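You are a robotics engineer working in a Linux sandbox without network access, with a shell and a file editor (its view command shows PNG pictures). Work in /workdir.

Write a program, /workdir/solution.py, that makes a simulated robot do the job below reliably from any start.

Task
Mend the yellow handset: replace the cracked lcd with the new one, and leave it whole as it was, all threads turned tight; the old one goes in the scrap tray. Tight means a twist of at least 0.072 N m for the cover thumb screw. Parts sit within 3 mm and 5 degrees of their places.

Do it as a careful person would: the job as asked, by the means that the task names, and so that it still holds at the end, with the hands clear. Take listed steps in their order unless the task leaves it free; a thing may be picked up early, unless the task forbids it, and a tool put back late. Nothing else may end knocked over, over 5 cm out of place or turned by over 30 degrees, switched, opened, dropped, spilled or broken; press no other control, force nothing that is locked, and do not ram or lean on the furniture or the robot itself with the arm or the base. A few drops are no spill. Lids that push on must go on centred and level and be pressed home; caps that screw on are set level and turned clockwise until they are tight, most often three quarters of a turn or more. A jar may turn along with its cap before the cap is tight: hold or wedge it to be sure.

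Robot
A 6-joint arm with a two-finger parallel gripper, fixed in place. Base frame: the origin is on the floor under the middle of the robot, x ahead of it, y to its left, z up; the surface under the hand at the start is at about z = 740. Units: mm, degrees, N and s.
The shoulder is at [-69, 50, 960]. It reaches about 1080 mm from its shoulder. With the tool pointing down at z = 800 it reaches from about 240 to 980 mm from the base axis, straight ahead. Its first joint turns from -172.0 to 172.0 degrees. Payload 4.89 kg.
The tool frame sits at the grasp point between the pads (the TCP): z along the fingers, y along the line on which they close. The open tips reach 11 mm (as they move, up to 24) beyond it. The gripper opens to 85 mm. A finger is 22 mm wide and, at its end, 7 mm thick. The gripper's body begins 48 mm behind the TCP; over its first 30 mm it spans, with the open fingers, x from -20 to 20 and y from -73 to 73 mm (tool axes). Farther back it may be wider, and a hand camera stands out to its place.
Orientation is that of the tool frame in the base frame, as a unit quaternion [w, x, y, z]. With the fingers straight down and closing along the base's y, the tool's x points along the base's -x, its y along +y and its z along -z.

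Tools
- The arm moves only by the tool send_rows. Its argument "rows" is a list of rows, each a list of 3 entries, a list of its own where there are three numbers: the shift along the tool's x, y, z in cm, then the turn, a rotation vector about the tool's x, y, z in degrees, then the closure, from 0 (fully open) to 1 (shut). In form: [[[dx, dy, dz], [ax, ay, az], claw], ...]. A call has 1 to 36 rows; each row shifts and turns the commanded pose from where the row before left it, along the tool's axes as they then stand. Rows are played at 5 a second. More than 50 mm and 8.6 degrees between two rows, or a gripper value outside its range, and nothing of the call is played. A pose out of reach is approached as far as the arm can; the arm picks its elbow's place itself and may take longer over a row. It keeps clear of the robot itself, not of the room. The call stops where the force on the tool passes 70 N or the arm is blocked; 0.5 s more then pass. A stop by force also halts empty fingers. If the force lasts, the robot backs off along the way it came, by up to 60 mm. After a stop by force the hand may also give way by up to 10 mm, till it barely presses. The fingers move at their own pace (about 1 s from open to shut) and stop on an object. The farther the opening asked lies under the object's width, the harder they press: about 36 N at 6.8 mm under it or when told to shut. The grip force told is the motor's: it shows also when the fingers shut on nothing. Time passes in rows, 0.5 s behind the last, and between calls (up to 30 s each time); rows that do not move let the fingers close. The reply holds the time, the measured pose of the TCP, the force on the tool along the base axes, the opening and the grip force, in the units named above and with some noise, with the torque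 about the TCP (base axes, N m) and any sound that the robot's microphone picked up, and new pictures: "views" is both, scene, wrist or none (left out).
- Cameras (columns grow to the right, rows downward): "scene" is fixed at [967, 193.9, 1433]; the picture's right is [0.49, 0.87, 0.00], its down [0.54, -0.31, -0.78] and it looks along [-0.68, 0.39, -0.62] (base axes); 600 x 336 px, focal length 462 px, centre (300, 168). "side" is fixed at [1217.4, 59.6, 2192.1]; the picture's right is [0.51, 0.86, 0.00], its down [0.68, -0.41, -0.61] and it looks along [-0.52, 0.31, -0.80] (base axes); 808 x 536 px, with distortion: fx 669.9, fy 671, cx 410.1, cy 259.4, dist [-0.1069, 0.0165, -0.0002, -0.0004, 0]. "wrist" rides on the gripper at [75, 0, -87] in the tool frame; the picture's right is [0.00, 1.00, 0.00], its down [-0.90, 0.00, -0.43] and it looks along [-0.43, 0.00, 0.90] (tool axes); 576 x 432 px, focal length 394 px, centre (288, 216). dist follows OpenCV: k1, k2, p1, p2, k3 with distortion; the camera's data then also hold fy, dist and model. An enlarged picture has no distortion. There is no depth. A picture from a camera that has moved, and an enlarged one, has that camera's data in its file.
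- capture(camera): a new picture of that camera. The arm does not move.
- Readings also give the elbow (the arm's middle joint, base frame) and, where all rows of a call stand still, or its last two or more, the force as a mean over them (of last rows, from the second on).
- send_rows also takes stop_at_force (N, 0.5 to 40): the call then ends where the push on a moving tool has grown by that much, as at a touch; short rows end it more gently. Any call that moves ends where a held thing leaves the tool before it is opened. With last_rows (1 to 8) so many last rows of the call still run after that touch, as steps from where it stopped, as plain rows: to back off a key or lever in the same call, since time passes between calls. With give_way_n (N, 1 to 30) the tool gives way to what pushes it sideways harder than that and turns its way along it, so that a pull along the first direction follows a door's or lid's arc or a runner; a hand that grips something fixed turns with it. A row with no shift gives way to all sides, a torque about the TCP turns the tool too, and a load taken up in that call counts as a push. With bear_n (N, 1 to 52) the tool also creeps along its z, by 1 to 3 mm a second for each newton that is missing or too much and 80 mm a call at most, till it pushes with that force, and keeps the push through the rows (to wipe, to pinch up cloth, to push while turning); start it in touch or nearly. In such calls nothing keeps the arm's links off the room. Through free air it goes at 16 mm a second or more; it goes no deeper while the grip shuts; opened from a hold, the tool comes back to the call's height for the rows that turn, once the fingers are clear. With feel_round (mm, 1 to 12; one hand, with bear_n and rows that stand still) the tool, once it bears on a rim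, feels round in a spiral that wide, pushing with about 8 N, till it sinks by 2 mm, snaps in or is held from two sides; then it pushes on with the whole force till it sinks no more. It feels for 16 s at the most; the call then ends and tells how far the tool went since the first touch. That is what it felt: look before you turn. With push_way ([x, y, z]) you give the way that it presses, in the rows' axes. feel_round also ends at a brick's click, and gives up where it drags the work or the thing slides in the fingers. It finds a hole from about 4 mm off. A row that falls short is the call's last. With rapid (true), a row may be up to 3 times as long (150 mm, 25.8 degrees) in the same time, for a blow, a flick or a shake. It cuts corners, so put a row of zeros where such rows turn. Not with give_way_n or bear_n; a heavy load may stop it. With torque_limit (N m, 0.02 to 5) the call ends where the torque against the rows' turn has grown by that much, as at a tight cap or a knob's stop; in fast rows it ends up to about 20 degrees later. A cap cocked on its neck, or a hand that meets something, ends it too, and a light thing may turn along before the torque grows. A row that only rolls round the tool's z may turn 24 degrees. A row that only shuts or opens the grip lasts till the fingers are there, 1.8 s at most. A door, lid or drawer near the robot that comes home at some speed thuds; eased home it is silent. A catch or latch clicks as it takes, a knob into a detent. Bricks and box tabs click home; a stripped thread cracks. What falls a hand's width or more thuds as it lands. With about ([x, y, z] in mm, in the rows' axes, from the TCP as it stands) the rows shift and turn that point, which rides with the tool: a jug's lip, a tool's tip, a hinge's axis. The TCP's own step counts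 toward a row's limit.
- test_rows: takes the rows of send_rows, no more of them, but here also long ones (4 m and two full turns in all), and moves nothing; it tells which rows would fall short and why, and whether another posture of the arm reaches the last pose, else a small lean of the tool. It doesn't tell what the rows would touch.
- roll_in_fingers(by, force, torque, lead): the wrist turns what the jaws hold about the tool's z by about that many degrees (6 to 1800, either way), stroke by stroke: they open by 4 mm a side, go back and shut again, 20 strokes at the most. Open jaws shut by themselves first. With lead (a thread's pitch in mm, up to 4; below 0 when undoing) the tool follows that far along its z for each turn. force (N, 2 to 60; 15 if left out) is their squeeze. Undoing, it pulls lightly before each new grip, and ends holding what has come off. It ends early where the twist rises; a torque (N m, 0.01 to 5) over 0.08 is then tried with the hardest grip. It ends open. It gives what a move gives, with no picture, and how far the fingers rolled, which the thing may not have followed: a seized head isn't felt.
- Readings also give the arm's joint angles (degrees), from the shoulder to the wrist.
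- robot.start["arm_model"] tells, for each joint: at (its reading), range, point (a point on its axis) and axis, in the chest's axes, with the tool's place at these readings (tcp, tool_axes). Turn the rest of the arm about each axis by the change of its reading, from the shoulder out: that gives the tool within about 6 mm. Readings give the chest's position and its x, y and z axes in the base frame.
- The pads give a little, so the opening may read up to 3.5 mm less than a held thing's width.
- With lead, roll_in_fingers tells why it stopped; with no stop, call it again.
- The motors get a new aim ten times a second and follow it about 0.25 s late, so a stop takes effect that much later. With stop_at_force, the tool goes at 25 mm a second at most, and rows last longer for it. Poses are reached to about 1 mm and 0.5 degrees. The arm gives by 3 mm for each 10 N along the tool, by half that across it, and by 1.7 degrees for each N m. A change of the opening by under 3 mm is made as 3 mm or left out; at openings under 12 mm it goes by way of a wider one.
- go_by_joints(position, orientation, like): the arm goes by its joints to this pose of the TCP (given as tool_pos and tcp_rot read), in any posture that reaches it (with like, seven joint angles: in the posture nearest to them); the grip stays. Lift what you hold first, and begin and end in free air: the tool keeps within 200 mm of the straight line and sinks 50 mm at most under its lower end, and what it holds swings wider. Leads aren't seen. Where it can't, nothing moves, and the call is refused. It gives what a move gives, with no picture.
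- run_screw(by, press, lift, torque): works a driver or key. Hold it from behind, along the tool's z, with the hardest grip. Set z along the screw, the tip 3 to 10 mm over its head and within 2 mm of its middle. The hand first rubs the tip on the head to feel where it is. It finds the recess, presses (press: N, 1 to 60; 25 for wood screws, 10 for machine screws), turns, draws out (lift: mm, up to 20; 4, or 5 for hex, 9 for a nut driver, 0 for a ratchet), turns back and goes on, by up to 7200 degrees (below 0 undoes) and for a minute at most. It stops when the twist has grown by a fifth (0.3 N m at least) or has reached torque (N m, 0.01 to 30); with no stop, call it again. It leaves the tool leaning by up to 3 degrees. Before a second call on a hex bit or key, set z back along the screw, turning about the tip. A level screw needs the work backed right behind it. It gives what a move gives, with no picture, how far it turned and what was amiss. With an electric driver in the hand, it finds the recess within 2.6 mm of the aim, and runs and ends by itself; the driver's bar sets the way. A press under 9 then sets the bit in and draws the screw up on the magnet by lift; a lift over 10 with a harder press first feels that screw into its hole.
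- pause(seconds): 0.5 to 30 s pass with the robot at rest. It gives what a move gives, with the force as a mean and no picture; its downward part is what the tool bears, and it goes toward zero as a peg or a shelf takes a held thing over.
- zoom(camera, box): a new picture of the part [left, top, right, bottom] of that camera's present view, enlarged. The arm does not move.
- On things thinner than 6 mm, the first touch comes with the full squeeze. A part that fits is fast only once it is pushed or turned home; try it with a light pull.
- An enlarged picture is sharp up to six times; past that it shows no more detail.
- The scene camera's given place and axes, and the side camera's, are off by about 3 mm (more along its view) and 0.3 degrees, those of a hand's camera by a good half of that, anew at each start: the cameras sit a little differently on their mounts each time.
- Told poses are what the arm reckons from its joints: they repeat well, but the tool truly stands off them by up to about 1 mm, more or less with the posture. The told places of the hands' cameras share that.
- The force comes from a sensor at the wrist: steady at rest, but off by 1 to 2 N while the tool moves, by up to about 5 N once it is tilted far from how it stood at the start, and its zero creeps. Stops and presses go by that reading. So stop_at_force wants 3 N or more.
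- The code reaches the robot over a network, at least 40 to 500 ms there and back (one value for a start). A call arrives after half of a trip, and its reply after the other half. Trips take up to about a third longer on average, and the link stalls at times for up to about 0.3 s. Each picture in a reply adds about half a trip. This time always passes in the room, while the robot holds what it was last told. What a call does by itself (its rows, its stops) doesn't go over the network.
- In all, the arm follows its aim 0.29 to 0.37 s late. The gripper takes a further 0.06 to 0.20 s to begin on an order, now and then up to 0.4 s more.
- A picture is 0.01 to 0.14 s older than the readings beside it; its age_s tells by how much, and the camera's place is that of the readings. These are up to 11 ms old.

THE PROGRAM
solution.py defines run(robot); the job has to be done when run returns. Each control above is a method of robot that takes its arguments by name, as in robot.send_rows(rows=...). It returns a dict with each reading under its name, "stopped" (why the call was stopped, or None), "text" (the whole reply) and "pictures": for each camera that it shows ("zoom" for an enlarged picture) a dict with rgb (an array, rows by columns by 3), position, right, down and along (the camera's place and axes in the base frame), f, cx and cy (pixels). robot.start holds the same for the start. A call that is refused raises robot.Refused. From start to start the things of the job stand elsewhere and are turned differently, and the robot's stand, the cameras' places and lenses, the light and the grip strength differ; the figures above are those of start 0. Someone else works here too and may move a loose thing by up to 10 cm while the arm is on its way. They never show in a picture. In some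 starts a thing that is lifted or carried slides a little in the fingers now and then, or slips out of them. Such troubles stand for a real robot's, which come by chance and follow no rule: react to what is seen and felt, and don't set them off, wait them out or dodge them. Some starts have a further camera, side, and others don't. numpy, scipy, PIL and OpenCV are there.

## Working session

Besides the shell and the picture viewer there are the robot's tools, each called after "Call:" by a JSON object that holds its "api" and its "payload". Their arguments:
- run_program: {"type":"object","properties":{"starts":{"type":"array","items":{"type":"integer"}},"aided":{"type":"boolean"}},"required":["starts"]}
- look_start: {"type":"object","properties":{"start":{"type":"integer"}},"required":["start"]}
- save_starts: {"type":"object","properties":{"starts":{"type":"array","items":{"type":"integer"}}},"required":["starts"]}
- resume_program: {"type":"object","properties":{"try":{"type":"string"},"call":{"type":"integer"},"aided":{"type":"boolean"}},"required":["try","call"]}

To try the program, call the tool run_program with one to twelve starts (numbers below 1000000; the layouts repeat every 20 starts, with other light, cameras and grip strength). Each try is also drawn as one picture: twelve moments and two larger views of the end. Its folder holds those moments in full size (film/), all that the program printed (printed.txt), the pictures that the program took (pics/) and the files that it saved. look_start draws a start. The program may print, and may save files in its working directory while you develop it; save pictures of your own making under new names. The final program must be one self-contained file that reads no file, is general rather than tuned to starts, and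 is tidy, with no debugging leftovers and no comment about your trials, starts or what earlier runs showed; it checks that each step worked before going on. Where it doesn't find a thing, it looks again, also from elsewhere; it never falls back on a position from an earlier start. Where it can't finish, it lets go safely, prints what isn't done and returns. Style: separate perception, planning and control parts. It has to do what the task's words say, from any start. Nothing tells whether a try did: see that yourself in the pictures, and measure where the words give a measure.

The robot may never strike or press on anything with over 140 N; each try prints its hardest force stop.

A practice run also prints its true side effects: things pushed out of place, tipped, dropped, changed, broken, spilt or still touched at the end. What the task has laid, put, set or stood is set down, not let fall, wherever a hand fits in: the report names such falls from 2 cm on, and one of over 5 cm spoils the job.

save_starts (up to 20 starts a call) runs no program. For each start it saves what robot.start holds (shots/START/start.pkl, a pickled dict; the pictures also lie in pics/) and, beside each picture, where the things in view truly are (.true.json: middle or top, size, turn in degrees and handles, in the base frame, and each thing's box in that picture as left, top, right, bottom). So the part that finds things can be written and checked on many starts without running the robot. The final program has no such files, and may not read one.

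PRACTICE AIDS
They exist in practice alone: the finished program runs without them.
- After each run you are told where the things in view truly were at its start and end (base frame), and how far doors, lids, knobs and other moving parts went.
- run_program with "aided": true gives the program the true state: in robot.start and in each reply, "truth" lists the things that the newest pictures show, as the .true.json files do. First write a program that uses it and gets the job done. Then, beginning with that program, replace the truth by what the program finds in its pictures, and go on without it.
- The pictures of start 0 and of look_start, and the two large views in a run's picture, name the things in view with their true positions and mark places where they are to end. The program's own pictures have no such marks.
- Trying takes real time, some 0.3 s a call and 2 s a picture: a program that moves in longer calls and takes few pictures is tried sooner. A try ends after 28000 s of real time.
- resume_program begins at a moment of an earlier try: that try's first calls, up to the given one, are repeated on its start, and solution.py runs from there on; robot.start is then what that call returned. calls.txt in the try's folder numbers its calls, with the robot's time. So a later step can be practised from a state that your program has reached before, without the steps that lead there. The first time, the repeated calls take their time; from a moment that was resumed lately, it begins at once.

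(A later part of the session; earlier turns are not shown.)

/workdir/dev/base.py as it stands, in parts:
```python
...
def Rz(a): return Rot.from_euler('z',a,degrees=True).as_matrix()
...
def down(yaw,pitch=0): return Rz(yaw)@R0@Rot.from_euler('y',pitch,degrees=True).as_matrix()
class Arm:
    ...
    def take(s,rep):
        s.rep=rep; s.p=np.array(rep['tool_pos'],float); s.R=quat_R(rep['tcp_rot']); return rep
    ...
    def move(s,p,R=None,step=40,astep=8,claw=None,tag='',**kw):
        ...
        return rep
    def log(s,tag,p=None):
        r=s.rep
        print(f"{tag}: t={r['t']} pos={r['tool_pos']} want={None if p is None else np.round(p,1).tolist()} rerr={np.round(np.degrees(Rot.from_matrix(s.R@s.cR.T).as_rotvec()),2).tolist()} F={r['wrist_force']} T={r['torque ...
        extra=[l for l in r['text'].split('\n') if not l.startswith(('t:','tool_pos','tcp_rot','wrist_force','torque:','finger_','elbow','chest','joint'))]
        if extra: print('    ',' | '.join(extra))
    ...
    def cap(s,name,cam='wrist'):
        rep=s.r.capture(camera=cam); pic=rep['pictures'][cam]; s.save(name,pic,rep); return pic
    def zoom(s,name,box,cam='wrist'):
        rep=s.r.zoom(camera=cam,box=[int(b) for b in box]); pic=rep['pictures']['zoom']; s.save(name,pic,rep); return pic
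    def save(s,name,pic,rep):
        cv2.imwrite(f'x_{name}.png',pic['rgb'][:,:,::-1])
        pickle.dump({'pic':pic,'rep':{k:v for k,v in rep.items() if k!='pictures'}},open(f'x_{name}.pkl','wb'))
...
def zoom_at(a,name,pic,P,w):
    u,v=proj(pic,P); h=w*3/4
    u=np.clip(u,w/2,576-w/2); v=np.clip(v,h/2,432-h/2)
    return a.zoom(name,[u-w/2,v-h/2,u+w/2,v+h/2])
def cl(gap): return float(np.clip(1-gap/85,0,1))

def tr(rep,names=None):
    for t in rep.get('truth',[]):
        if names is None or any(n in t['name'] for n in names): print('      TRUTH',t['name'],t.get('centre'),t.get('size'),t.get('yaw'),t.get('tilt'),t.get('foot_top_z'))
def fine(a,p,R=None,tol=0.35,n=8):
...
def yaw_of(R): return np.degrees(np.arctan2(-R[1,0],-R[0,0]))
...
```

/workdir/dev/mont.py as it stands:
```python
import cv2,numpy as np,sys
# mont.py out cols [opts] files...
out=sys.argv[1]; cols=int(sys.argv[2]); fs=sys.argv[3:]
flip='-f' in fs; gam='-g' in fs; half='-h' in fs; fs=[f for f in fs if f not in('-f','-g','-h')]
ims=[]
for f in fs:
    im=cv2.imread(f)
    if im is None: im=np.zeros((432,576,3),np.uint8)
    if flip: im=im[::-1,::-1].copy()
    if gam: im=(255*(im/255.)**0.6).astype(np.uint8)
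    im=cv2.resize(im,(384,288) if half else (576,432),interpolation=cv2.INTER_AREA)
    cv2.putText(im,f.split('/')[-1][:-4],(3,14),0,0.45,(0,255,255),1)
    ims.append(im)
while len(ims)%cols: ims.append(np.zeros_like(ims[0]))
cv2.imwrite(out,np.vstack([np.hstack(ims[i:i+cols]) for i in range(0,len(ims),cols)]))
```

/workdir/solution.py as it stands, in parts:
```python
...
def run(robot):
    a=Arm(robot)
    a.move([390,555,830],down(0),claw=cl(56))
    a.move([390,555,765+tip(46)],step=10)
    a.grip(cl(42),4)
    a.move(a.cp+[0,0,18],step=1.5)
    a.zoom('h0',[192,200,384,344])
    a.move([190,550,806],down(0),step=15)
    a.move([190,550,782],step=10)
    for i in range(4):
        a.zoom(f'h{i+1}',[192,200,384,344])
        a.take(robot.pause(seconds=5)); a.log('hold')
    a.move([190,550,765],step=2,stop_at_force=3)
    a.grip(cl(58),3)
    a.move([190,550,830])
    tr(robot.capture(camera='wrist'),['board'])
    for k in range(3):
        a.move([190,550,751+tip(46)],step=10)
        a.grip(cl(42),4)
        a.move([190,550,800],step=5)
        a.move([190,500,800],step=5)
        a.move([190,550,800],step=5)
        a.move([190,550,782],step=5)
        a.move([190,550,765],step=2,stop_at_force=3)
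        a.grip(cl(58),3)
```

Call:
{"api": "resume_program", "payload": {"try": "010_start0", "call": 115, "aided": true}}

```text
start 0: the program ran to its end; ended at 595 s after 43 calls; force stops 0; side effects: none; picture: runs/013_start0/film.png
truly, at the start (base frame, mm): new lcd middle [498.0, 438.0, 754.0], turned 159.0 degrees; handset chassis middle [390.0, 555.0, 768.0], turned 0.0 degrees; handset back cover middle [390.0, 555.0, 778.0], turned 0.0 degrees; handset front cover middle [390.0, 555.0, 770.0], turned 0.0 degrees; cover thumb screw middle [334.0, 555.0, 784.0], turned 0.0 degrees; cover thumb screw middle [443.0, 555.0, 784.0], turned 0.0 degrees; scrap top [590.0, 670.0, 744.0], turned 0.0 degrees; parts rest middle [190.0, 645.0, 746.0], turned 0.0 degrees; screw stand middle [390.0, 670.0, 746.0], turned 0.0 degrees; leaflet middle [390.0, 914.0, 873.0], turned 0.0 degrees
truly, at the end (base frame, mm): new lcd middle [498.0, 438.0, 754.0], turned 159.0 degrees; handset main board middle [190.0, 550.0, 754.0], turned 1.0 degrees; handset chassis middle [190.0, 644.0, 759.0], turned 0.0 degrees; handset battery middle [189.0, 644.0, 767.0], turned 0.0 degrees; handset back cover middle [190.0, 739.0, 757.0], turned 0.0 degrees; handset front cover middle [390.0, 555.0, 770.0], turned 0.0 degrees; loudspeaker middle [149.0, 644.0, 768.0], turned 0.0 degrees; handset camera middle [229.0, 644.0, 768.0], turned 0.0 degrees; cover thumb screw middle [373.0, 670.0, 753.0], turned -3.0 degrees; cover thumb screw middle [407.0, 670.0, 753.0], turned -8.0 degrees; cracked lcd middle [412.0, 555.0, 764.0], turned 0.0 degrees; scrap top [590.0, 670.0, 744.0], turned 0.0 degrees; parts rest middle [190.0, 645.0, 746.0], turned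 0.0 degrees; screw stand middle [390.0, 670.0, 746.0], turned 0.0 degrees; parts rest middle [508.0, 469.0, 746.0], turned 11.0 degrees; leaflet middle [390.0, 914.0, 873.0], turned 0.0 degrees
p=None
move: t=574.8 pos=[189.9, 549.5, 800.1] want=[190, 550, 800] rerr=[0.0, 0.46, 0.46] F=[0.7, -0.6, 0.5] T=[0.11, 0.11, 0.01] gap=46.0 ff=16.7 stop=None
move: t=576.3 pos=[190.1, 549.7, 781.6] want=[190, 550, 782] rerr=[0.0, 0.46, 0.46] F=[0.3, -0.1, 0.3] T=[0.03, 0.04, 0.02] gap=46.0 ff=17.1 stop=None
move: t=578.2 pos=[190.0, 549.7, 773.1] want=[190, 550, 765] rerr=[0.0, 0.34, 0.46] F=[0.6, 0.2, 0.9] T=[0.03, 0.08, 0.01] gap=46.0 ff=17.0 stop=stopped in row 7: the force on the tool changed by as much as was asked; the commanded pose now lies on the row's line, as far along as the tool got
     stopped in row 7: the force on the tool changed by as much as was asked; the commanded pose now lies on the row's line, as far along as the tool got
grip: t=579.7 pos=[190.0, 549.7, 773.1] want=None rerr=[0.0, 0.34, 0.46] F=[0.5, -0.4, 0.6] T=[0.08, 0.06, 0.01] gap=58.3 ff=0.1 stop=None
     mean force: [0.47, -0.18, 0.37]
move: t=580.6 pos=[190.0, 549.7, 773.1] want=[190.0, 550.0, 772.9] rerr=[0.0, 0.34, 0.46] F=[0.5, -0.2, 0.2] T=[0.06, 0.07, 0.02] gap=58.3 ff=0.0 stop=None
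grip: t=582.5 pos=[189.9, 549.7, 773.2] want=None rerr=[-0.11, 0.34, 0.34] F=[0.7, 0.3, 2.8] T=[-0.07, 0.07, 0.01] gap=46.0 ff=20.7 stop=None
     mean force: [0.49, 0.07, 1.39]
move: t=584.4 pos=[189.8, 549.4, 799.4] want=[190, 550, 800] rerr=[-0.11, 0.34, 0.46] F=[0.6, 0.2, -0.3] T=[0.01, 0.07, -0.01] gap=46.0 ff=21.1 stop=None
move: t=587.0 pos=[189.9, 499.8, 799.7] want=[190, 500, 800] rerr=[0.0, 0.34, 0.46] F=[0.1, 0.2, -0.1] T=[-0.01, 0.03, 0.0] gap=46.0 ff=20.2 stop=None
move: t=589.7 pos=[189.5, 549.8, 800.1] want=[190, 550, 800] rerr=[0.34, 0.23, 0.34] F=[-0.4, 0.0, -0.2] T=[0.01, -0.05, 0.0] gap=46.0 ff=20.5 stop=None
move: t=591.2 pos=[189.7, 549.6, 781.3] want=[190, 550, 782] rerr=[0.34, 0.23, 0.34] F=[0.6, 0.0, 0.5] T=[0.02, 0.09, 0.02] gap=46.0 ff=20.4 stop=None
move: t=593.1 pos=[189.9, 549.8, 773.4] want=[190, 550, 765] rerr=[0.34, 0.23, 0.34] F=[0.1, 0.3, 0.7] T=[-0.04, 0.01, 0.02] gap=46.0 ff=20.5 stop=stopped in row 7: the force on the tool changed by as much as was asked; the commanded pose now lies on the row's line, as far along as the tool got
     stopped in row 7: the force on the tool changed by as much as was asked; the commanded pose now lies on the row's line, as far along as the tool got
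grip: t=594.8 pos=[189.9, 549.8, 773.4] want=None rerr=[0.34, 0.23, 0.34] F=[0.1, 0.3, 0.0] T=[-0.01, 0.01, 0.01] gap=58.3 ff=0.0 stop=None
     mean force: [0.1, 0.4, 0.21]
```

```bash
cd /workdir; d=$(ls -d runs/013*); grep -v "^    " $d/printed.txt | sed -E 's/want=.*F=/F=/; s/T=\[[^]]*\]//' | cut -c1-150 | head -16;  python3 dev/mont.py dev/a.png 3 -g -h $d/x_h{0,1,4}.png
```

```text
move: t=509.8 pos=[390.6, 556.4, 829.6] F=[0.1, 0.4, 0.5]  gap=56.0 ff=0.0 stop=None
move: t=511.5 pos=[390.5, 556.2, 787.5] F=[-0.1, 0.1, 0.4]  gap=56.0 ff=0.1 stop=None
grip: t=513.4 pos=[390.5, 555.9, 787.6] F=[0.4, 0.0, 0.3]  gap=46.0 ff=17.5 stop=None
move: t=516.5 pos=[390.5, 555.9, 805.0] F=[-0.1, 0.3, -0.1]  gap=46.0 ff=17.1 stop=None
move: t=520.0 pos=[190.2, 549.5, 807.6] F=[0.9, 0.7, -0.1]  gap=46.0 ff=17.0 stop=None
move: t=521.3 pos=[190.1, 549.5, 782.6] F=[0.3, -0.1, 0.2]  gap=46.0 ff=17.2 stop=None
hold: t=527.0 pos=[190.2, 549.5, 782.8] F=[0.6, -0.1, 0.3]  gap=46.0 ff=17.4 stop=None
hold: t=532.6 pos=[190.2, 549.5, 782.8] F=[0.4, -0.1, 0.3]  gap=46.0 ff=16.7 stop=None
hold: t=538.3 pos=[190.2, 549.5, 782.8] F=[0.5, 0.0, 0.4]  gap=46.0 ff=17.2 stop=None
hold: t=544.1 pos=[190.2, 549.5, 782.8] F=[0.5, -0.2, 0.4]  gap=46.0 ff=17.4 stop=None
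move: t=546.1 pos=[190.0, 549.5, 773.4] F=[-0.4, 0.5, 0.9]  gap=46.0 ff=17.4 stop=stopped in row 7: the force on the tool changed by as much as was as
grip: t=547.8 pos=[190.0, 549.5, 773.4] F=[-0.4, 0.5, 0.7]  gap=58.3 ff=0.2 stop=None
move: t=548.8 pos=[190.0, 549.2, 829.7] F=[0.0, 0.6, 0.5]  gap=58.3 ff=0.1 stop=None
move: t=550.8 pos=[190.1, 549.5, 772.7] F=[0.3, 0.4, 0.8]  gap=58.3 ff=0.1 stop=None
grip: t=552.7 pos=[190.0, 549.4, 772.8] F=[0.4, 0.5, 0.6]  gap=46.0 ff=17.1 stop=None
move: t=554.5 pos=[190.2, 549.7, 800.3] F=[-0.3, -0.2, 0.0]  gap=46.0 ff=17.1 stop=None
```

View /workdir/dev/a.png

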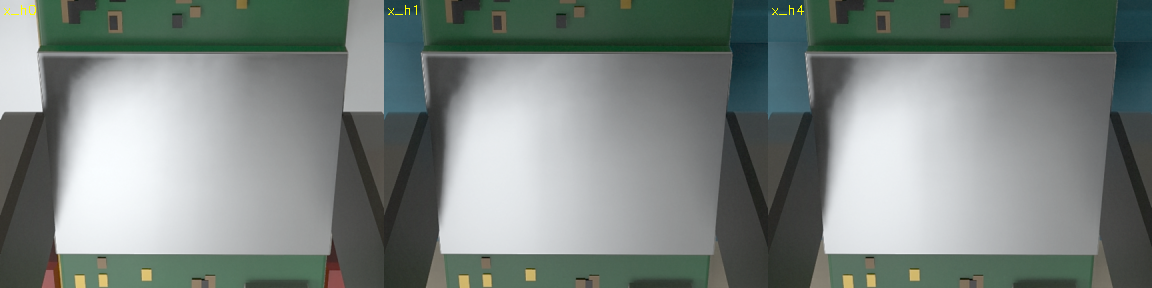

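```bash
cd /workdir; cat >> dev/base.py <<'E'
def turn(a,deg,lead=0.7,per=24,**kw):
    n=int(np.ceil(abs(deg)/per)); rows=[[[0,0,lead*deg/360/n/10],[0,0,deg/n],a.claw]]*n
    j0=a.rep['joint angles'][6]
    rep=a.take(a.r.send_rows(rows=rows,**kw))
    if rep['stopped']:
        done=rep['joint angles'][6]-j0
        a.cR=down(yaw_of(a.R)); a.cp=a.cp-[0,0,lead*done/360]
    else:
        a.cR=a.cR@Rz(deg); a.cp=a.cp-[0,0,lead*deg/360]
    return rep
def short(a,tag):
    r=a.rep; print(f"{tag}: t={r['t']} p={r['tool_pos']} j6={r['joint angles'][6]} F={r['wrist_force']} T={r['torque']} gap={r['finger_gap']} ff={r['finger_force']} {(r['stopped'] or '')[:70]} {r.get('heard','')}")
def jaws(a,gap):
    a.claw=cl(gap); a.take(a.r.send_rows(rows=[[[0,0,0],[0,0,0],a.claw]]))
E
cat > dev/e1.py <<'E'
def run(robot):
    a=Arm(robot)
    a.move([334,555,860],down(-110),claw=cl(24))
    fine(a,[334,555,809],n=5)
    short(a,'at'); jaws(a,8); short(a,'shut')
    for i in range(8):
        turn(a,-2,0); short(a,'loosen')
    a.move(a.cp+[0,0,4],step=1,stop_at_force=4); short(a,'pull')
    tr(robot.capture(camera='wrist'),['screw','cover'])
    a.move([334,555,809]); short(a,'back')
    for k in range(8):
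        j=a.rep['joint angles'][6]
        turn(a,-168-j); short(a,f'undo{k}')
        if k>=5:
            p=a.cp.copy()
            a.move(a.cp+[0,0,3],step=1,stop_at_force=4); short(a,'pull'); tr(robot.capture(camera='wrist'),['screw','front'])
            if not a.rep['stopped']: break
            a.move(p)
        jaws(a,24); turn(a,336,0); short(a,'ret'); jaws(a,8); short(a,'shut')
    a.move(a.cp+[0,0,10],step=2); short(a,'up'); tr(robot.capture(camera='wrist'),['screw','front'])
    a.cap('off')
    a.move([334,555,805],step=1,stop_at_force=3); short(a,'touch'); tr(robot.capture(camera='wrist'),['screw','front'])
    for k in range(9):
        j=a.rep['joint angles'][6]
        turn(a,168-j,torque_limit=0.05); short(a,f'do{k}')
        tr(robot.capture(camera='wrist'),['screw']) if k in (0,1,6) else None
        if a.rep['stopped']: break
        jaws(a,24); turn(a,-336,0); jaws(a,8); short(a,'shut')
    jaws(a,24); short(a,'open');  turn(a,-100-a.rep['joint angles'][6],0); jaws(a,0); short(a,'shut')
    for i in range(30):
        turn(a,3); short(a,'tighten')
E
sed -i 's/^    def log(s,tag,p=None):/    def log(s,tag,p=None):\n        if getattr(s,"quiet",0): return/' dev/base.py
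sed -i 's/^    a=Arm(robot)/    a=Arm(robot); a.quiet=1/' dev/e1.py
cat dev/base.py dev/e1.py > solution.py
```

```text
(no output)
```

Call:
{"api": "run_program", "payload": {"starts": [0], "aided": true}}

```text
start 0: the program ran to its end; ended at 184 s after 109 calls; force stops 0; side effects: none; picture: runs/014_start0/film.png
truly, at the start (base frame, mm): new lcd middle [498.0, 438.0, 754.0], turned 159.0 degrees; handset chassis middle [390.0, 555.0, 768.0], turned 0.0 degrees; handset back cover middle [390.0, 555.0, 778.0], turned 0.0 degrees; handset front cover middle [390.0, 555.0, 770.0], turned 0.0 degrees; cover thumb screw middle [334.0, 555.0, 784.0], turned 0.0 degrees; cover thumb screw middle [443.0, 555.0, 784.0], turned 0.0 degrees; scrap top [590.0, 670.0, 744.0], turned 0.0 degrees; parts rest middle [190.0, 645.0, 746.0], turned 0.0 degrees; screw stand middle [390.0, 670.0, 746.0], turned 0.0 degrees; leaflet middle [390.0, 914.0, 873.0], turned 0.0 degrees
truly, at the end (base frame, mm): new lcd middle [498.0, 438.0, 754.0], turned 159.0 degrees; handset chassis middle [390.0, 555.0, 768.0], turned 0.0 degrees; handset back cover middle [390.0, 555.0, 778.0], turned 0.0 degrees; handset front cover middle [390.0, 555.0, 770.0], turned 0.0 degrees; cover thumb screw middle [334.0, 555.0, 785.0], turned 144.0 degrees; cover thumb screw middle [443.0, 555.0, 784.0], turned 0.0 degrees; scrap top [590.0, 670.0, 744.0], turned 0.0 degrees; screw stand middle [390.0, 670.0, 746.0], turned 0.0 degrees; parts rest middle [190.0, 645.0, 746.0], turned 0.0 degrees; parts rest middle [508.0, 469.0, 746.0], turned 11.0 degrees; scrap tray middle [590.0, 670.0, 752.0], turned 0.0 degrees; leaflet middle [390.0, 914.0, 873.0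], turned 0.0 degrees
hten: t=164.2 p=[333.7, 554.4, 816.8] j6=-76.2 F=[-0.1, 0.5, 0.3] T=[-0.08, -0.04, 0.02] gap=0.0 ff=28.7  
tighten: t=165.1 p=[333.7, 554.4, 816.8] j6=-73.0 F=[-0.4, 0.0, -0.1] T=[0.0, -0.06, 0.02] gap=0.0 ff=28.5  
tighten: t=166.0 p=[333.7, 554.4, 816.8] j6=-70.2 F=[-0.4, 0.1, 0.4] T=[-0.02, -0.07, 0.02] gap=0.0 ff=28.7  
tighten: t=166.9 p=[333.7, 554.4, 816.8] j6=-67.1 F=[-0.3, 0.4, -0.1] T=[-0.04, -0.04, 0.0] gap=0.0 ff=28.9  
tighten: t=167.8 p=[333.8, 554.4, 816.8] j6=-64.2 F=[-0.3, 0.2, 0.4] T=[-0.03, -0.04, 0.01] gap=0.0 ff=28.5  
tighten: t=168.6 p=[333.8, 554.3, 816.8] j6=-61.0 F=[0.3, 0.2, 0.4] T=[-0.04, 0.04, 0.01] gap=0.0 ff=28.7  
tighten: t=169.5 p=[333.8, 554.3, 816.8] j6=-58.2 F=[-0.1, 0.4, 0.4] T=[-0.05, -0.01, 0.01] gap=0.0 ff=29.0  
tighten: t=170.4 p=[333.8, 554.3, 816.8] j6=-55.0 F=[0.0, 0.3, 1.1] T=[-0.05, 0.0, 0.0] gap=0.0 ff=29.7  
tighten: t=171.3 p=[333.8, 554.3, 816.8] j6=-52.2 F=[-0.2, 0.5, 0.6] T=[-0.06, -0.02, 0.01] gap=0.0 ff=29.0  
tighten: t=172.2 p=[333.8, 554.3, 816.8] j6=-49.0 F=[-0.2, 0.2, 0.2] T=[-0.02, -0.03, 0.0] gap=0.0 ff=28.6  
tighten: t=173.0 p=[333.8, 554.3, 816.8] j6=-46.2 F=[-0.6, -0.1, 0.3] T=[0.03, -0.08, 0.0] gap=0.0 ff=29.0  
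tighten: t=173.9 p=[333.8, 554.3, 816.8] j6=-43.3 F=[0.1, 0.0, 0.3] T=[0.0, 0.02, 0.01] gap=0.0 ff=28.5  
tighten: t=174.8 p=[333.8, 554.2, 816.8] j6=-40.2 F=[0.5, 0.2, 0.1] T=[-0.03, 0.07, 0.0] gap=0.0 ff=29.2  
tighten: t=175.7 p=[333.8, 554.2, 816.8] j6=-37.1 F=[-0.5, 0.2, 0.2] T=[-0.03, -0.04, 0.0] gap=0.0 ff=29.3  
tighten: t=176.5 p=[333.8, 554.2, 816.8] j6=-34.1 F=[-0.1, 0.8, 0.3] T=[-0.09, -0.03, -0.01] gap=0.0 ff=28.7  
tighten: t=177.4 p=[333.8, 554.2, 816.8] j6=-31.3 F=[-0.5, 0.5, 0.6] T=[-0.07, -0.07, 0.01] gap=0.0 ff=28.6  
tighten: t=178.3 p=[333.8, 554.2, 816.8] j6=-28.1 F=[-0.1, 0.2, 0.4] T=[-0.02, -0.03, 0.01] gap=0.0 ff=29.3  
tighten: t=179.2 p=[333.8, 554.2, 816.8] j6=-24.9 F=[0.1, 0.1, 0.0] T=[-0.02, 0.0, 0.01] gap=0.0 ff=28.7  
tighten: t=180.1 p=[333.8, 554.2, 816.8] j6=-22.3 F=[-0.2, 0.2, 0.3] T=[-0.03, -0.03, 0.02] gap=0.0 ff=29.1  
tighten: t=180.9 p=[333.8, 554.1, 816.9] j6=-19.1 F=[0.0, 0.2, 0.2] T=[-0.02, -0.01, 0.0] gap=0.0 ff=29.1  
tighten: t=181.8 p=[334.2, 554.8, 816.9] j6=-16.3 F=[0.0, 0.5, 0.4] T=[-0.07, -0.02, -0.01] gap=0.0 ff=28.9  
tighten: t=182.7 p=[334.2, 554.8, 816.9] j6=-13.1 F=[0.5, 0.4, 0.4] T=[-0.06, 0.07, 0.01] gap=0.0 ff=28.4  
tighten: t=183.6 p=[334.2, 554.8, 816.8] j6=-10.0 F=[0.1, 0.6, 0.2] T=[-0.09, 0.0, 0.0] gap=0.0 ff=29.4
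```

```bash
cd /workdir; d=$(ls -d runs/014*); grep -v -E "stand|443" $d/printed.txt | cut -c1-190 | head -78
```

```text
at: t=8.9 p=[334.0, 555.2, 809.3] j6=161.4 F=[-0.3, 0.5, 0.6] T=[-0.07, -0.06, 0.02] gap=23.6 ff=0.1  
shut: t=10.2 p=[334.2, 555.0, 809.3] j6=161.4 F=[0.1, 0.4, 0.6] T=[-0.05, -0.03, 0.02] gap=14.8 ff=27.5  
loosen: t=11.1 p=[334.2, 555.0, 809.3] j6=159.4 F=[-0.3, 0.3, 0.4] T=[-0.01, -0.06, -0.04] gap=14.8 ff=27.5  
loosen: t=11.9 p=[334.2, 555.0, 809.3] j6=157.3 F=[0.4, 0.4, 0.3] T=[-0.06, 0.03, -0.02] gap=14.8 ff=27.1  
loosen: t=12.8 p=[334.2, 555.0, 809.3] j6=155.3 F=[-0.2, 0.5, 0.4] T=[-0.06, -0.06, -0.04] gap=14.8 ff=27.5  
loosen: t=13.7 p=[334.2, 555.0, 809.3] j6=153.6 F=[-0.2, 0.6, 0.4] T=[-0.07, -0.04, -0.02] gap=14.8 ff=27.1  
loosen: t=14.6 p=[334.2, 555.0, 809.3] j6=151.6 F=[0.0, 0.4, 0.5] T=[-0.02, -0.01, -0.02] gap=14.8 ff=28.1  
loosen: t=15.4 p=[334.3, 555.0, 809.3] j6=149.5 F=[-0.4, 0.2, 0.1] T=[-0.01, -0.04, -0.03] gap=14.8 ff=27.5  
loosen: t=16.3 p=[334.3, 554.9, 809.3] j6=147.3 F=[0.3, 0.8, 0.6] T=[-0.12, 0.02, -0.02] gap=14.8 ff=27.2  
loosen: t=17.2 p=[334.3, 554.9, 809.3] j6=145.2 F=[0.1, 0.0, 0.6] T=[0.0, -0.01, -0.01] gap=14.8 ff=27.5  
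pull: t=18.6 p=[334.4, 554.9, 809.3] j6=145.2 F=[-0.2, -0.1, 0.5] T=[-0.04, 0.0, 0.01] gap=14.8 ff=27.3 stopped in row 4: the force on the tool changed by as much as was aske 
      TRUTH handset back cover [390.0, 555.0, 778.0] [132.0, 56.0, 11.0] 0.0 0 [772.0, 783.0]
      TRUTH handset front cover [390.0, 555.0, 770.0] [132.0, 56.0, 23.0] 0.0 0 [758.0, 781.0]
      TRUTH cover thumb screw [334.0, 555.0, 784.0] [15.0, 15.0, 16.0] 16.0 0 [776.0, 792.0]
back: t=19.6 p=[334.3, 554.9, 809.3] j6=145.2 F=[3.7, 1.3, 0.4] T=[-0.01, 0.06, 0.02] gap=14.8 ff=27.2  
undo0: t=23.1 p=[334.0, 554.9, 809.8] j6=-168.2 F=[1.4, 3.9, 3.2] T=[-0.1, -0.02, -0.01] gap=14.8 ff=27.1  
ret: t=28.3 p=[333.5, 554.4, 808.9] j6=168.0 F=[-0.2, 0.3, 0.6] T=[-0.04, -0.03, 0.0] gap=23.6 ff=0.1  
shut: t=30.2 p=[333.7, 554.3, 808.9] j6=168.1 F=[2.4, -1.3, 0.7] T=[-0.02, -0.04, 0.02] gap=14.8 ff=29.0  
undo1: t=33.9 p=[333.4, 554.7, 809.6] j6=-168.4 F=[0.4, 0.3, 2.8] T=[-0.04, -0.02, 0.01] gap=14.8 ff=29.0  
ret: t=38.5 p=[333.7, 554.7, 808.9] j6=168.1 F=[-0.2, 1.0, 0.0] T=[-0.12, -0.05, -0.01] gap=23.6 ff=0.0  
shut: t=40.4 p=[333.9, 554.6, 809.0] j6=168.1 F=[2.1, -1.0, -0.2] T=[-0.09, -0.09, 0.0] gap=14.8 ff=28.5  
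undo2: t=44.0 p=[333.7, 554.8, 809.4] j6=-168.2 F=[0.9, -1.1, 0.9] T=[0.08, -0.01, -0.02] gap=14.8 ff=29.8  
ret: t=48.6 p=[333.4, 554.6, 808.8] j6=167.8 F=[0.1, 0.3, -0.3] T=[-0.03, 0.0, 0.02] gap=23.6 ff=0.2  
shut: t=50.5 p=[333.7, 554.4, 808.8] j6=167.9 F=[2.9, -1.4, -0.3] T=[-0.04, 0.02, 0.01] gap=14.8 ff=28.2  
undo3: t=54.0 p=[333.4, 554.6, 809.5] j6=-168.2 F=[0.6, -0.9, 3.0] T=[-0.02, 0.04, -0.02] gap=14.8 ff=27.6  
ret: t=58.8 p=[333.5, 554.4, 808.6] j6=168.0 F=[-0.3, 0.8, 0.5] T=[-0.1, -0.05, 0.02] gap=23.6 ff=0.1  
shut: t=60.7 p=[333.7, 554.3, 808.6] j6=168.1 F=[2.3, -0.8, 0.4] T=[-0.1, -0.08, -0.01] gap=14.8 ff=27.5  
undo4: t=64.3 p=[333.3, 554.5, 809.4] j6=-168.2 F=[-0.3, -0.3, 0.2] T=[0.02, -0.06, -0.01] gap=14.8 ff=27.3  
ret: t=68.9 p=[333.6, 554.3, 808.9] j6=167.9 F=[-0.1, 0.3, 0.3] T=[-0.04, -0.01, 0.01] gap=23.6 ff=0.1  
shut: t=70.2 p=[333.6, 554.3, 809.0] j6=168.0 F=[2.2, -0.7, 0.5] T=[-0.09, -0.04, 0.03] gap=14.8 ff=27.4  
undo5: t=73.7 p=[333.5, 554.6, 809.3] j6=-168.3 F=[0.8, -0.9, 0.4] T=[0.01, 0.0, -0.02] gap=14.8 ff=27.1  
pull: t=75.0 p=[333.5, 554.6, 809.4] j6=-168.3 F=[0.0, -0.3, 0.2] T=[-0.04, 0.01, 0.01] gap=14.8 ff=27.3 stopped in row 3: the force on the tool changed by as much as was aske 
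      TRUTH handset front cover [390.0, 555.0, 770.0] [132.0, 56.0, 23.0] 0.0 0 [758.0, 781.0]
      TRUTH cover thumb screw [334.0, 555.0, 788.0] [15.0, 15.0, 16.0] -153.0 0 [780.0, 796.0]
ret: t=81.2 p=[333.5, 554.4, 813.6] j6=168.0 F=[-0.1, 0.0, 0.1] T=[0.02, -0.03, 0.0] gap=23.6 ff=0.0  
shut: t=83.0 p=[333.7, 554.3, 813.6] j6=168.0 F=[2.6, -1.9, 0.1] T=[0.07, -0.04, 0.0] gap=14.8 ff=27.5  
undo6: t=86.5 p=[333.2, 554.9, 813.9] j6=-168.5 F=[0.2, 0.8, 2.8] T=[-0.01, -0.02, 0.01] gap=14.8 ff=27.3  
pull: t=87.8 p=[333.1, 554.5, 815.7] j6=-168.2 F=[0.1, 0.5, -0.1] T=[-0.09, 0.0, 0.0] gap=14.8 ff=27.6  
      TRUTH handset front cover [390.0, 555.0, 770.0] [132.0, 56.0, 23.0] 0.0 0 [758.0, 781.0]
      TRUTH cover thumb screw [334.0, 555.0, 790.0] [15.0, 15.0, 16.0] -177.0 0 [782.0, 798.0]
up: t=89.6 p=[333.0, 554.5, 826.2] j6=-168.2 F=[0.2, 0.3, 0.3] T=[-0.05, 0.02, 0.0] gap=14.8 ff=27.7  
      TRUTH handset front cover [390.0, 555.0, 770.0] [132.0, 56.0, 23.0] 0.0 0 [758.0, 781.0]
      TRUTH cover thumb screw [334.0, 555.0, 801.0] [15.0, 15.0, 16.0] -177.0 0 [793.0, 809.0]
touch: t=93.2 p=[333.1, 554.4, 813.8] j6=-168.2 F=[-0.5, 0.4, 0.5] T=[-0.07, -0.09, 0.02] gap=14.8 ff=27.3 stopped in row 14: the force on the tool changed by as much as was ask 
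      TRUTH handset front cover [390.0, 555.0, 770.0] [132.0, 56.0, 23.0] 0.0 0 [758.0, 781.0]
      TRUTH cover thumb screw [334.0, 555.0, 788.0] [15.0, 15.0, 16.0] -177.0 0 [780.0, 796.0]
do0: t=98.2 p=[333.6, 554.3, 813.3] j6=168.3 F=[2.9, -1.8, -2.4] T=[0.04, 0.01, 0.01] gap=14.8 ff=27.2  
      TRUTH cover thumb screw [334.0, 555.0, 788.0] [15.0, 15.0, 16.0] -153.0 0 [780.0, 796.0]
shut: t=105.4 p=[333.1, 554.4, 814.3] j6=-168.0 F=[-0.2, 0.3, 0.0] T=[-0.03, -0.05, 0.01] gap=14.8 ff=28.4  
do1: t=109.7 p=[333.7, 554.1, 813.7] j6=168.0 F=[1.9, -0.8, 0.4] T=[-0.11, -0.02, 0.0] gap=14.8 ff=28.3  
      TRUTH cover thumb screw [334.0, 555.0, 787.0] [15.0, 15.0, 16.0] -128.0 0 [779.0, 795.0]
shut: t=115.6 p=[333.3, 554.3, 813.5] j6=-168.0 F=[0.0, 0.7, 0.3] T=[-0.07, 0.0, -0.01] gap=14.8 ff=27.3  
do2: t=120.4 p=[333.7, 554.0, 812.9] j6=168.0 F=[2.5, -1.5, 0.0] T=[-0.02, -0.07, 0.02] gap=14.8 ff=27.7  
shut: t=127.1 p=[333.0, 554.2, 813.9] j6=-168.2 F=[-0.2, 0.7, 0.3] T=[-0.09, -0.04, 0.0] gap=14.8 ff=27.4  
do3: t=132.7 p=[333.6, 554.2, 813.5] j6=168.1 F=[2.3, -1.0, 0.3] T=[-0.09, -0.06, 0.01] gap=14.8 ff=27.6  
shut: t=139.2 p=[333.4, 554.5, 814.0] j6=-168.1 F=[0.5, -0.1, 0.7] T=[0.03, 0.1, 0.02] gap=14.8 ff=35.9  
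do4: t=143.7 p=[333.8, 554.2, 813.4] j6=168.4 F=[2.3, -0.8, 0.3] T=[-0.02, -0.09, 0.03] gap=14.8 ff=35.4  
shut: t=150.4 p=[333.0, 554.5, 814.5] j6=-167.7 F=[-0.8, 1.1, 1.0] T=[-0.16, -0.12, -0.01] gap=14.8 ff=36.2  
do5: t=153.0 p=[333.8, 554.4, 817.0] j6=0.5 F=[0.1, 0.0, 1.6] T=[0.0, -0.02, 0.01] gap=6.5 ff=0.1 stopped in row 8: the held thing left the tool; the commanded pose is  
open: t=154.3 p=[333.8, 554.4, 817.0] j6=0.4 F=[-0.3, 0.1, 0.0] T=[0.0, -0.04, 0.02] gap=23.6 ff=0.0  
shut: t=157.2 p=[333.8, 554.4, 817.0] j6=-100.1 F=[0.3, 0.3, 0.2] T=[-0.03, 0.04, 0.02] gap=0.0 ff=29.3  
tighten: t=158.1 p=[333.8, 554.4, 817.0] j6=-97.2 F=[-0.1, 0.8, 0.6] T=[-0.1, -0.03, 0.0] gap=0.0 ff=29.0  
tighten: t=159.0 p=[333.8, 554.4, 816.9] j6=-94.0 F=[-0.1, 0.3, 0.3] T=[-0.04, -0.03, 0.0] gap=0.0 ff=29.0  
tighten: t=159.8 p=[333.7, 554.5, 816.9] j6=-90.9 F=[-0.4, -0.2, 0.6] T=[0.05, -0.07, 0.0] gap=0.0 ff=28.9  
tighten: t=160.7 p=[333.7, 554.5, 816.9] j6=-88.2 F=[-0.2, 0.2, 0.4] T=[-0.03, -0.03, 0.02] gap=0.0 ff=28.5  
tighten: t=161.6 p=[333.7, 554.5, 816.9] j6=-85.3 F=[0.3, 0.5, 0.2] T=[-0.07, 0.03, 0.02] gap=0.0 ff=29.1  
tighten: t=162.5 p=[333.7, 554.4, 816.9] j6=-82.1 F=[0.1, 0.3, 0.1] T=[-0.02, 0.01, 0.0] gap=0.0 ff=29.2  
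tighten: t=163.4 p=[333.7, 554.4, 816.8] j6=-79.0 F=[0.0, 0.2, 0.3] T=[-0.02, -0.03, -0.01] gap=0.0 ff=29.1  
tighten: t=164.2 p=[333.7, 554.4, 816.8] j6=-76.2 F=[-0.1, 0.5, 0.3] T=[-0.08, -0.04, 0.02] gap=0.0 ff=28.7  
tighten: t=165.1 p=[333.7, 554.4, 816.8] j6=-73.0 F=[-0.4, 0.0, -0.1] T=[0.0, -0.06, 0.02] gap=0.0 ff=28.5  
tighten: t=166.0 p=[333.7, 554.4, 816.8] j6=-70.2 F=[-0.4, 0.1, 0.4] T=[-0.02, -0.07, 0.02] gap=0.0 ff=28.7  
tighten: t=166.9 p=[333.7, 554.4, 816.8] j6=-67.1 F=[-0.3, 0.4, -0.1] T=[-0.04, -0.04, 0.0] gap=0.0 ff=28.9  
tighten: t=167.8 p=[333.8, 554.4, 816.8] j6=-64.2 F=[-0.3, 0.2, 0.4] T=[-0.03, -0.04, 0.01] gap=0.0 ff=28.5  
tighten: t=168.6 p=[333.8, 554.3, 816.8] j6=-61.0 F=[0.3, 0.2, 0.4] T=[-0.04, 0.04, 0.01] gap=0.0 ff=28.7  
tighten: t=169.5 p=[333.8, 554.3, 816.8] j6=-58.2 F=[-0.1, 0.4, 0.4] T=[-0.05, -0.01, 0.01] gap=0.0 ff=29.0  
tighten: t=170.4 p=[333.8, 554.3, 816.8] j6=-55.0 F=[0.0, 0.3, 1.1] T=[-0.05, 0.0, 0.0] gap=0.0 ff=29.7  
tighten: t=171.3 p=[333.8, 554.3, 816.8] j6=-52.2 F=[-0.2, 0.5, 0.6] T=[-0.06, -0.02, 0.01] gap=0.0 ff=29.0  
tighten: t=172.2 p=[333.8, 554.3, 816.8] j6=-49.0 F=[-0.2, 0.2, 0.2] T=[-0.02, -0.03, 0.0] gap=0.0 ff=28.6  
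```

```bash
cd /workdir; cat > dev/e1.py <<'E'
def goto(a,p,yaw,pitch=0,claw=None):
    # turn the way that keeps the last joint in range
    j6=a.rep['joint angles'][6]; y0=yaw_of(a.cR)
    dj1=np.degrees(np.arctan2(p[1],p[0]-60)-np.arctan2(a.cp[1],a.cp[0]-60))
    j=(j6+dj1-(yaw-y0)+180)%360-180; d=j6+dj1-j
    if abs(d)>150: a.move((a.cp+np.array(p))/2,down(y0+d/2),claw=claw)
    a.move(p,down(yaw,pitch),claw=claw,step=48,astep=8.5)
def run(robot):
    a=Arm(robot); a.quiet=1
    T={t['name']:t for t in robot.start['truth']}
    h=T['handset back cover']; c=np.array(h['centre']); c[2]=0; yaw=h['yaw']; H=lambda x,y,z: c+Rz(yaw)@np.array([x,y,z],float)
    for i,x in enumerate([-260,0,200]):
        goto(a,H(x+75,45,1040),yaw); rep=robot.capture(camera='wrist'); a.save(f'v{i}',rep['pictures']['wrist'],rep)
        for t in rep['truth']: T[t['name']]=t
    l=np.array(T['new lcd']['centre'])
    for i,dy in enumerate([-25,25]):
        goto(a,l+Rz(yaw)@[10,dy*2,115],yaw+dy*1.4); rep=robot.capture(camera='wrist'); pic=rep['pictures']['wrist']; a.save(f'l{i}',pic,rep)
        if i==1: zoom_at(a,'lz',pic,l,240)
    s=np.array(T['screw stand']['centre'])
    goto(a,s+Rz(yaw)@[20,0,125],yaw); a.cap('st')
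    goto(a,H(0,0,880),yaw); a.zoom('c0',[96,24,480,312])
    goto(a,H(0,0,880),yaw+180); a.zoom('c1',[96,24,480,312])
    a.move(H(0,0,820),claw=cl(15)); a.move(H(0,0,812),step=10)
    a.move(H(0,0,800),step=1,stop_at_force=3); short(a,'touch')
E
cat dev/base.py dev/e1.py > solution.py
```

```text
(no output)
```

Call:
{"api": "run_program", "payload": {"starts": [2,3,5,6,13,17], "aided": true}}

```text
start 2: the program ran to its end; ended at 29 s after 21 calls; force stops 0; side effects: hs back is still touched; picture: runs/015_start2/film.png
truly, at the start (base frame, mm): new lcd middle [582.0, 467.0, 754.0], turned 37.0 degrees; handset chassis middle [440.0, 555.0, 768.0], turned 0.0 degrees; handset back cover middle [440.0, 555.0, 778.0], turned 0.0 degrees; handset front cover middle [440.0, 555.0, 770.0], turned 0.0 degrees; cover thumb screw middle [384.0, 555.0, 784.0], turned 0.0 degrees; cover thumb screw middle [493.0, 555.0, 784.0], turned 0.0 degrees; scrap top [640.0, 670.0, 744.0], turned 0.0 degrees; parts rest middle [561.0, 439.0, 746.0], turned 0.0 degrees
truly, at the end (base frame, mm): new lcd middle [582.0, 467.0, 754.0], turned 37.0 degrees; handset chassis middle [440.0, 555.0, 768.0], turned 0.0 degrees; handset back cover middle [440.0, 555.0, 778.0], turned 0.0 degrees; handset front cover middle [440.0, 555.0, 770.0], turned 0.0 degrees; cover thumb screw middle [384.0, 555.0, 784.0], turned 0.0 degrees; cover thumb screw middle [493.0, 555.0, 784.0], turned 0.0 degrees; scrap top [640.0, 670.0, 744.0], turned 0.0 degrees; screw stand middle [440.0, 670.0, 746.0], turned 0.0 degrees; parts rest middle [240.0, 645.0, 746.0], turned 0.0 degrees; parts rest middle [561.0, 439.0, 746.0], turned 0.0 degrees; scrap tray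 middle [640.0, 670.0, 752.0], turned 0.0 degrees; leaflet middle [569.0, 877.0, 873.0], turned -5.0 degrees
touch: t=28.7 p=[406.0, 555.0, 807.1] j6=-133.9 F=[0.1, 0.3, 0.7] T=[-0.04, -0.01, 0.01] gap=15.5 ff=0.1 stopped in row 6: the force on the tool changed by as much as was aske

start 3: the program ran to its end; ended at 27 s after 21 calls; force stops 0; side effects: hs back is still touched; picture: runs/015_start3/film.png
truly, at the start (base frame, mm): new lcd middle [23.0, 630.0, 742.0], turned -123.0 degrees; handset chassis middle [103.0, 753.0, 768.0], turned -45.0 degrees; handset back cover middle [103.0, 753.0, 778.0], turned -45.0 degrees; handset front cover middle [103.0, 753.0, 770.0], turned -45.0 degrees; cover thumb screw middle [63.0, 793.0, 784.0], turned -45.0 degrees; cover thumb screw middle [140.0, 716.0, 784.0], turned -45.0 degrees; scrap top [325.0, 693.0, 744.0], turned -45.0 degrees
truly, at the end (base frame, mm): new lcd middle [23.0, 630.0, 742.0], turned -123.0 degrees; handset chassis middle [103.0, 753.0, 768.0], turned -45.0 degrees; handset back cover middle [103.0, 753.0, 778.0], turned -45.0 degrees; handset front cover middle [103.0, 753.0, 770.0], turned -45.0 degrees; cover thumb screw middle [63.0, 793.0, 784.0], turned -45.0 degrees; cover thumb screw middle [140.0, 716.0, 784.0], turned -45.0 degrees; scrap top [325.0, 693.0, 744.0], turned -45.0 degrees; screw stand middle [184.0, 834.0, 746.0], turned -45.0 degrees; parts rest middle [226.0, 608.0, 746.0], turned -45.0 degrees; scrap tray middle [325.0, 693.0, 752.0], turned -45.0 degrees; parts rest middle [25.0, 958.0, 746.0], turned -45.0 degrees; leaflet middle [417.0, 876.0, 873.0], turned -37.0 degrees
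touch: t=27.3 p=[93.1, 711.4, 807.4] j6=-66.2 F=[-0.1, 0.5, 1.1] T=[-0.05, 0.01, 0.0] gap=15.1 ff=0.1 stopped in row 6: the force on the tool changed by as much as was aske

start 5: the program ran to its end; ended at 28 s after 21 calls; force stops 0; side effects: hs back is still touched; picture: runs/015_start5/film.png
truly, at the start (base frame, mm): new lcd middle [592.0, 512.0, 744.0], turned -97.0 degrees; handset chassis middle [440.0, 505.0, 768.0], turned 0.0 degrees; handset back cover middle [440.0, 505.0, 778.0], turned 0.0 degrees; handset front cover middle [440.0, 505.0, 770.0], turned 0.0 degrees; cover thumb screw middle [384.0, 505.0, 784.0], turned 0.0 degrees; cover thumb screw middle [493.0, 505.0, 784.0], turned 0.0 degrees; scrap top [640.0, 620.0, 744.0], turned 0.0 degrees; screw stand middle [440.0, 620.0, 746.0], turned 0.0 degrees; parts rest middle [636.0, 495.0, 746.0], turned -8.0 degrees; parts rest middle [240.0, 595.0, 746.0], turned 0.0 degrees
truly, at the end (base frame, mm): new lcd middle [592.0, 512.0, 744.0], turned -97.0 degrees; handset chassis middle [440.0, 505.0, 768.0], turned 0.0 degrees; handset back cover middle [440.0, 505.0, 778.0], turned 0.0 degrees; handset front cover middle [440.0, 505.0, 770.0], turned 0.0 degrees; cover thumb screw middle [384.0, 505.0, 784.0], turned 0.0 degrees; cover thumb screw middle [493.0, 505.0, 784.0], turned 0.0 degrees; scrap top [640.0, 620.0, 744.0], turned 0.0 degrees; screw stand middle [440.0, 620.0, 746.0], turned 0.0 degrees; parts rest middle [636.0, 495.0, 746.0], turned -8.0 degrees; parts rest middle [240.0, 595.0, 746.0], turned 0.0 degrees; scrap tray middle [640.0, 620.0, 752.0], turned 0.0 degrees; leaflet middle [554.0, 820.0, 873.0], turned -4.0 degrees
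touch: t=28.4 p=[439.6, 505.0, 807.6] j6=-139.2 F=[-0.2, -0.6, 1.4] T=[0.08, 0.0, 0.02] gap=14.4 ff=0.0 stopped in row 7: the force on the tool changed by as much as was aske

start 6: the program ran to its end; ended at 30 s after 21 calls; force stops 0; side effects: none; picture: runs/015_start6/film.png
truly, at the start (base frame, mm): new lcd middle [690.0, 469.0, 752.0], turned 7.0 degrees; handset chassis middle [490.0, 555.0, 768.0], turned 0.0 degrees; handset back cover middle [490.0, 555.0, 778.0], turned 0.0 degrees; handset front cover middle [490.0, 555.0, 770.0], turned 0.0 degrees; cover thumb screw middle [434.0, 555.0, 784.0], turned 0.0 degrees; cover thumb screw middle [543.0, 555.0, 784.0], turned 0.0 degrees; scrap top [690.0, 670.0, 744.0], turned 0.0 degrees; parts rest middle [290.0, 645.0, 746.0], turned 0.0 degrees
truly, at the end (base frame, mm): new lcd middle [690.0, 469.0, 752.0], turned 7.0 degrees; handset chassis middle [490.0, 555.0, 768.0], turned 0.0 degrees; handset back cover middle [490.0, 555.0, 778.0], turned 0.0 degrees; handset front cover middle [490.0, 555.0, 770.0], turned 0.0 degrees; cover thumb screw middle [434.0, 555.0, 784.0], turned 0.0 degrees; cover thumb screw middle [543.0, 555.0, 784.0], turned 0.0 degrees; scrap top [690.0, 670.0, 744.0], turned 0.0 degrees; screw stand middle [490.0, 670.0, 746.0], turned 0.0 degrees; parts rest middle [290.0, 645.0, 746.0], turned 0.0 degrees; scrap tray middle [690.0, 670.0, 752.0], turned 0.0 degrees; parts rest middle [714.0, 510.0, 746.0], turned -5.0 degrees; leaflet middle [577.0, 887.0, 873.0], turned 3.0 degrees
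touch: t=29.8 p=[406.2, 555.4, 799.3] j6=-133.9 F=[-0.3, 0.1, 0.5] T=[0.0, -0.04, 0.02] gap=14.3 ff=0.0

start 13: the program ran to its end; ended at 30 s after 21 calls; force stops 0; side effects: hs back is still touched; picture: runs/015_start13/film.png
truly, at the start (base frame, mm): new lcd middle [456.0, 446.0, 748.0], turned 59.0 degrees; handset chassis middle [440.0, 505.0, 768.0], turned 0.0 degrees; handset back cover middle [440.0, 505.0, 778.0], turned 0.0 degrees; handset front cover middle [440.0, 505.0, 770.0], turned 0.0 degrees; cover thumb screw middle [384.0, 505.0, 784.0], turned 0.0 degrees; cover thumb screw middle [493.0, 505.0, 784.0], turned 0.0 degrees; scrap top [640.0, 620.0, 744.0], turned 0.0 degrees; parts rest middle [630.0, 490.0, 746.0], turned 0.0 degrees; scrap tray middle [640.0, 620.0, 752.0], turned 0.0 degrees
truly, at the end (base frame, mm): new lcd middle [456.0, 446.0, 748.0], turned 59.0 degrees; handset chassis middle [440.0, 505.0, 768.0], turned 0.0 degrees; handset back cover middle [440.0, 505.0, 778.0], turned 0.0 degrees; handset front cover middle [440.0, 505.0, 770.0], turned 0.0 degrees; cover thumb screw middle [384.0, 505.0, 784.0], turned 0.0 degrees; cover thumb screw middle [493.0, 505.0, 784.0], turned 0.0 degrees; scrap top [640.0, 620.0, 744.0], turned 0.0 degrees; screw stand middle [440.0, 620.0, 746.0], turned 0.0 degrees; parts rest middle [630.0, 490.0, 746.0], turned 0.0 degrees; parts rest middle [240.0, 595.0, 746.0], turned 0.0 degrees; scrap tray middle [640.0, 620.0, 752.0], turned 0.0 degrees; leaflet middle [518.0, 806.0, 873.0], turned 4.0 degrees
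touch: t=29.6 p=[439.6, 505.6, 807.1] j6=-139.2 F=[0.3, 0.4, 0.8] T=[-0.05, 0.03, 0.02] gap=15.4 ff=0.1 stopped in row 8: the force on the tool changed by as much as was aske

start 17: the program ran to its end; ended at 26 s after 21 calls; force stops 0; side effects: hs back is still touched; picture: runs/015_start17/film.png
truly, at the start (base frame, mm): new lcd middle [427.0, 673.0, 752.0], turned 41.0 degrees; handset chassis middle [390.0, 555.0, 768.0], turned 0.0 degrees; handset back cover middle [390.0, 555.0, 778.0], turned 0.0 degrees; handset front cover middle [390.0, 555.0, 770.0], turned 0.0 degrees; cover thumb screw middle [334.0, 555.0, 784.0], turned 0.0 degrees; cover thumb screw middle [443.0, 555.0, 784.0], turned 0.0 degrees; scrap top [590.0, 670.0, 744.0], turned 0.0 degrees; parts rest middle [190.0, 645.0, 746.0], turned 0.0 degrees; screw stand middle [420.0, 695.0, 746.0], turned 37.0 degrees; parts rest middle [580.0, 540.0, 746.0], turned 0.0 degrees; leaflet middle [491.0, 862.0, 873.0], turned -1.0 degrees
truly, at the end (base frame, mm): new lcd middle [427.0, 673.0, 752.0], turned 41.0 degrees; handset chassis middle [390.0, 555.0, 768.0], turned 0.0 degrees; handset back cover middle [390.0, 555.0, 778.0], turned 0.0 degrees; handset front cover middle [390.0, 555.0, 770.0], turned 0.0 degrees; cover thumb screw middle [334.0, 555.0, 784.0], turned 0.0 degrees; cover thumb screw middle [443.0, 555.0, 784.0], turned 0.0 degrees; scrap top [590.0, 670.0, 744.0], turned 0.0 degrees; screw stand middle [420.0, 695.0, 746.0], turned 37.0 degrees; parts rest middle [580.0, 540.0, 746.0], turned 0.0 degrees; parts rest middle [190.0, 645.0, 746.0], turned 0.0 degrees; scrap tray middle [590.0, 670.0, 752.0], turned 0.0 degrees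; leaflet middle [491.0, 862.0, 873.0], turned -1.0 degrees
touch: t=26.1 p=[389.3, 555.4, 807.8] j6=-132.8 F=[-0.1, -0.5, 0.6] T=[0.08, -0.02, 0.0] gap=15.0 ff=0.1 stopped in row 7: the force on the tool changed by as much as was aske
```

```bash
cd /workdir; ls -l --time-style=full-iso runs/*/printed.txt | tail -6 | cut -c30-
```

```text
6 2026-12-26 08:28:56.910369100 +0000 runs/015_start13/printed.txt
7 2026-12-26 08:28:54.930369188 +0000 runs/015_start17/printed.txt
7 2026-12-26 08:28:56.054369138 +0000 runs/015_start2/printed.txt
4 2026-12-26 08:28:55.719975285 +0000 runs/015_start3/printed.txt
6 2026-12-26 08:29:19.590368081 +0000 runs/015_start5/printed.txt
6 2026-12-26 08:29:19.030466592 +0000 runs/015_start6/printed.txt
```

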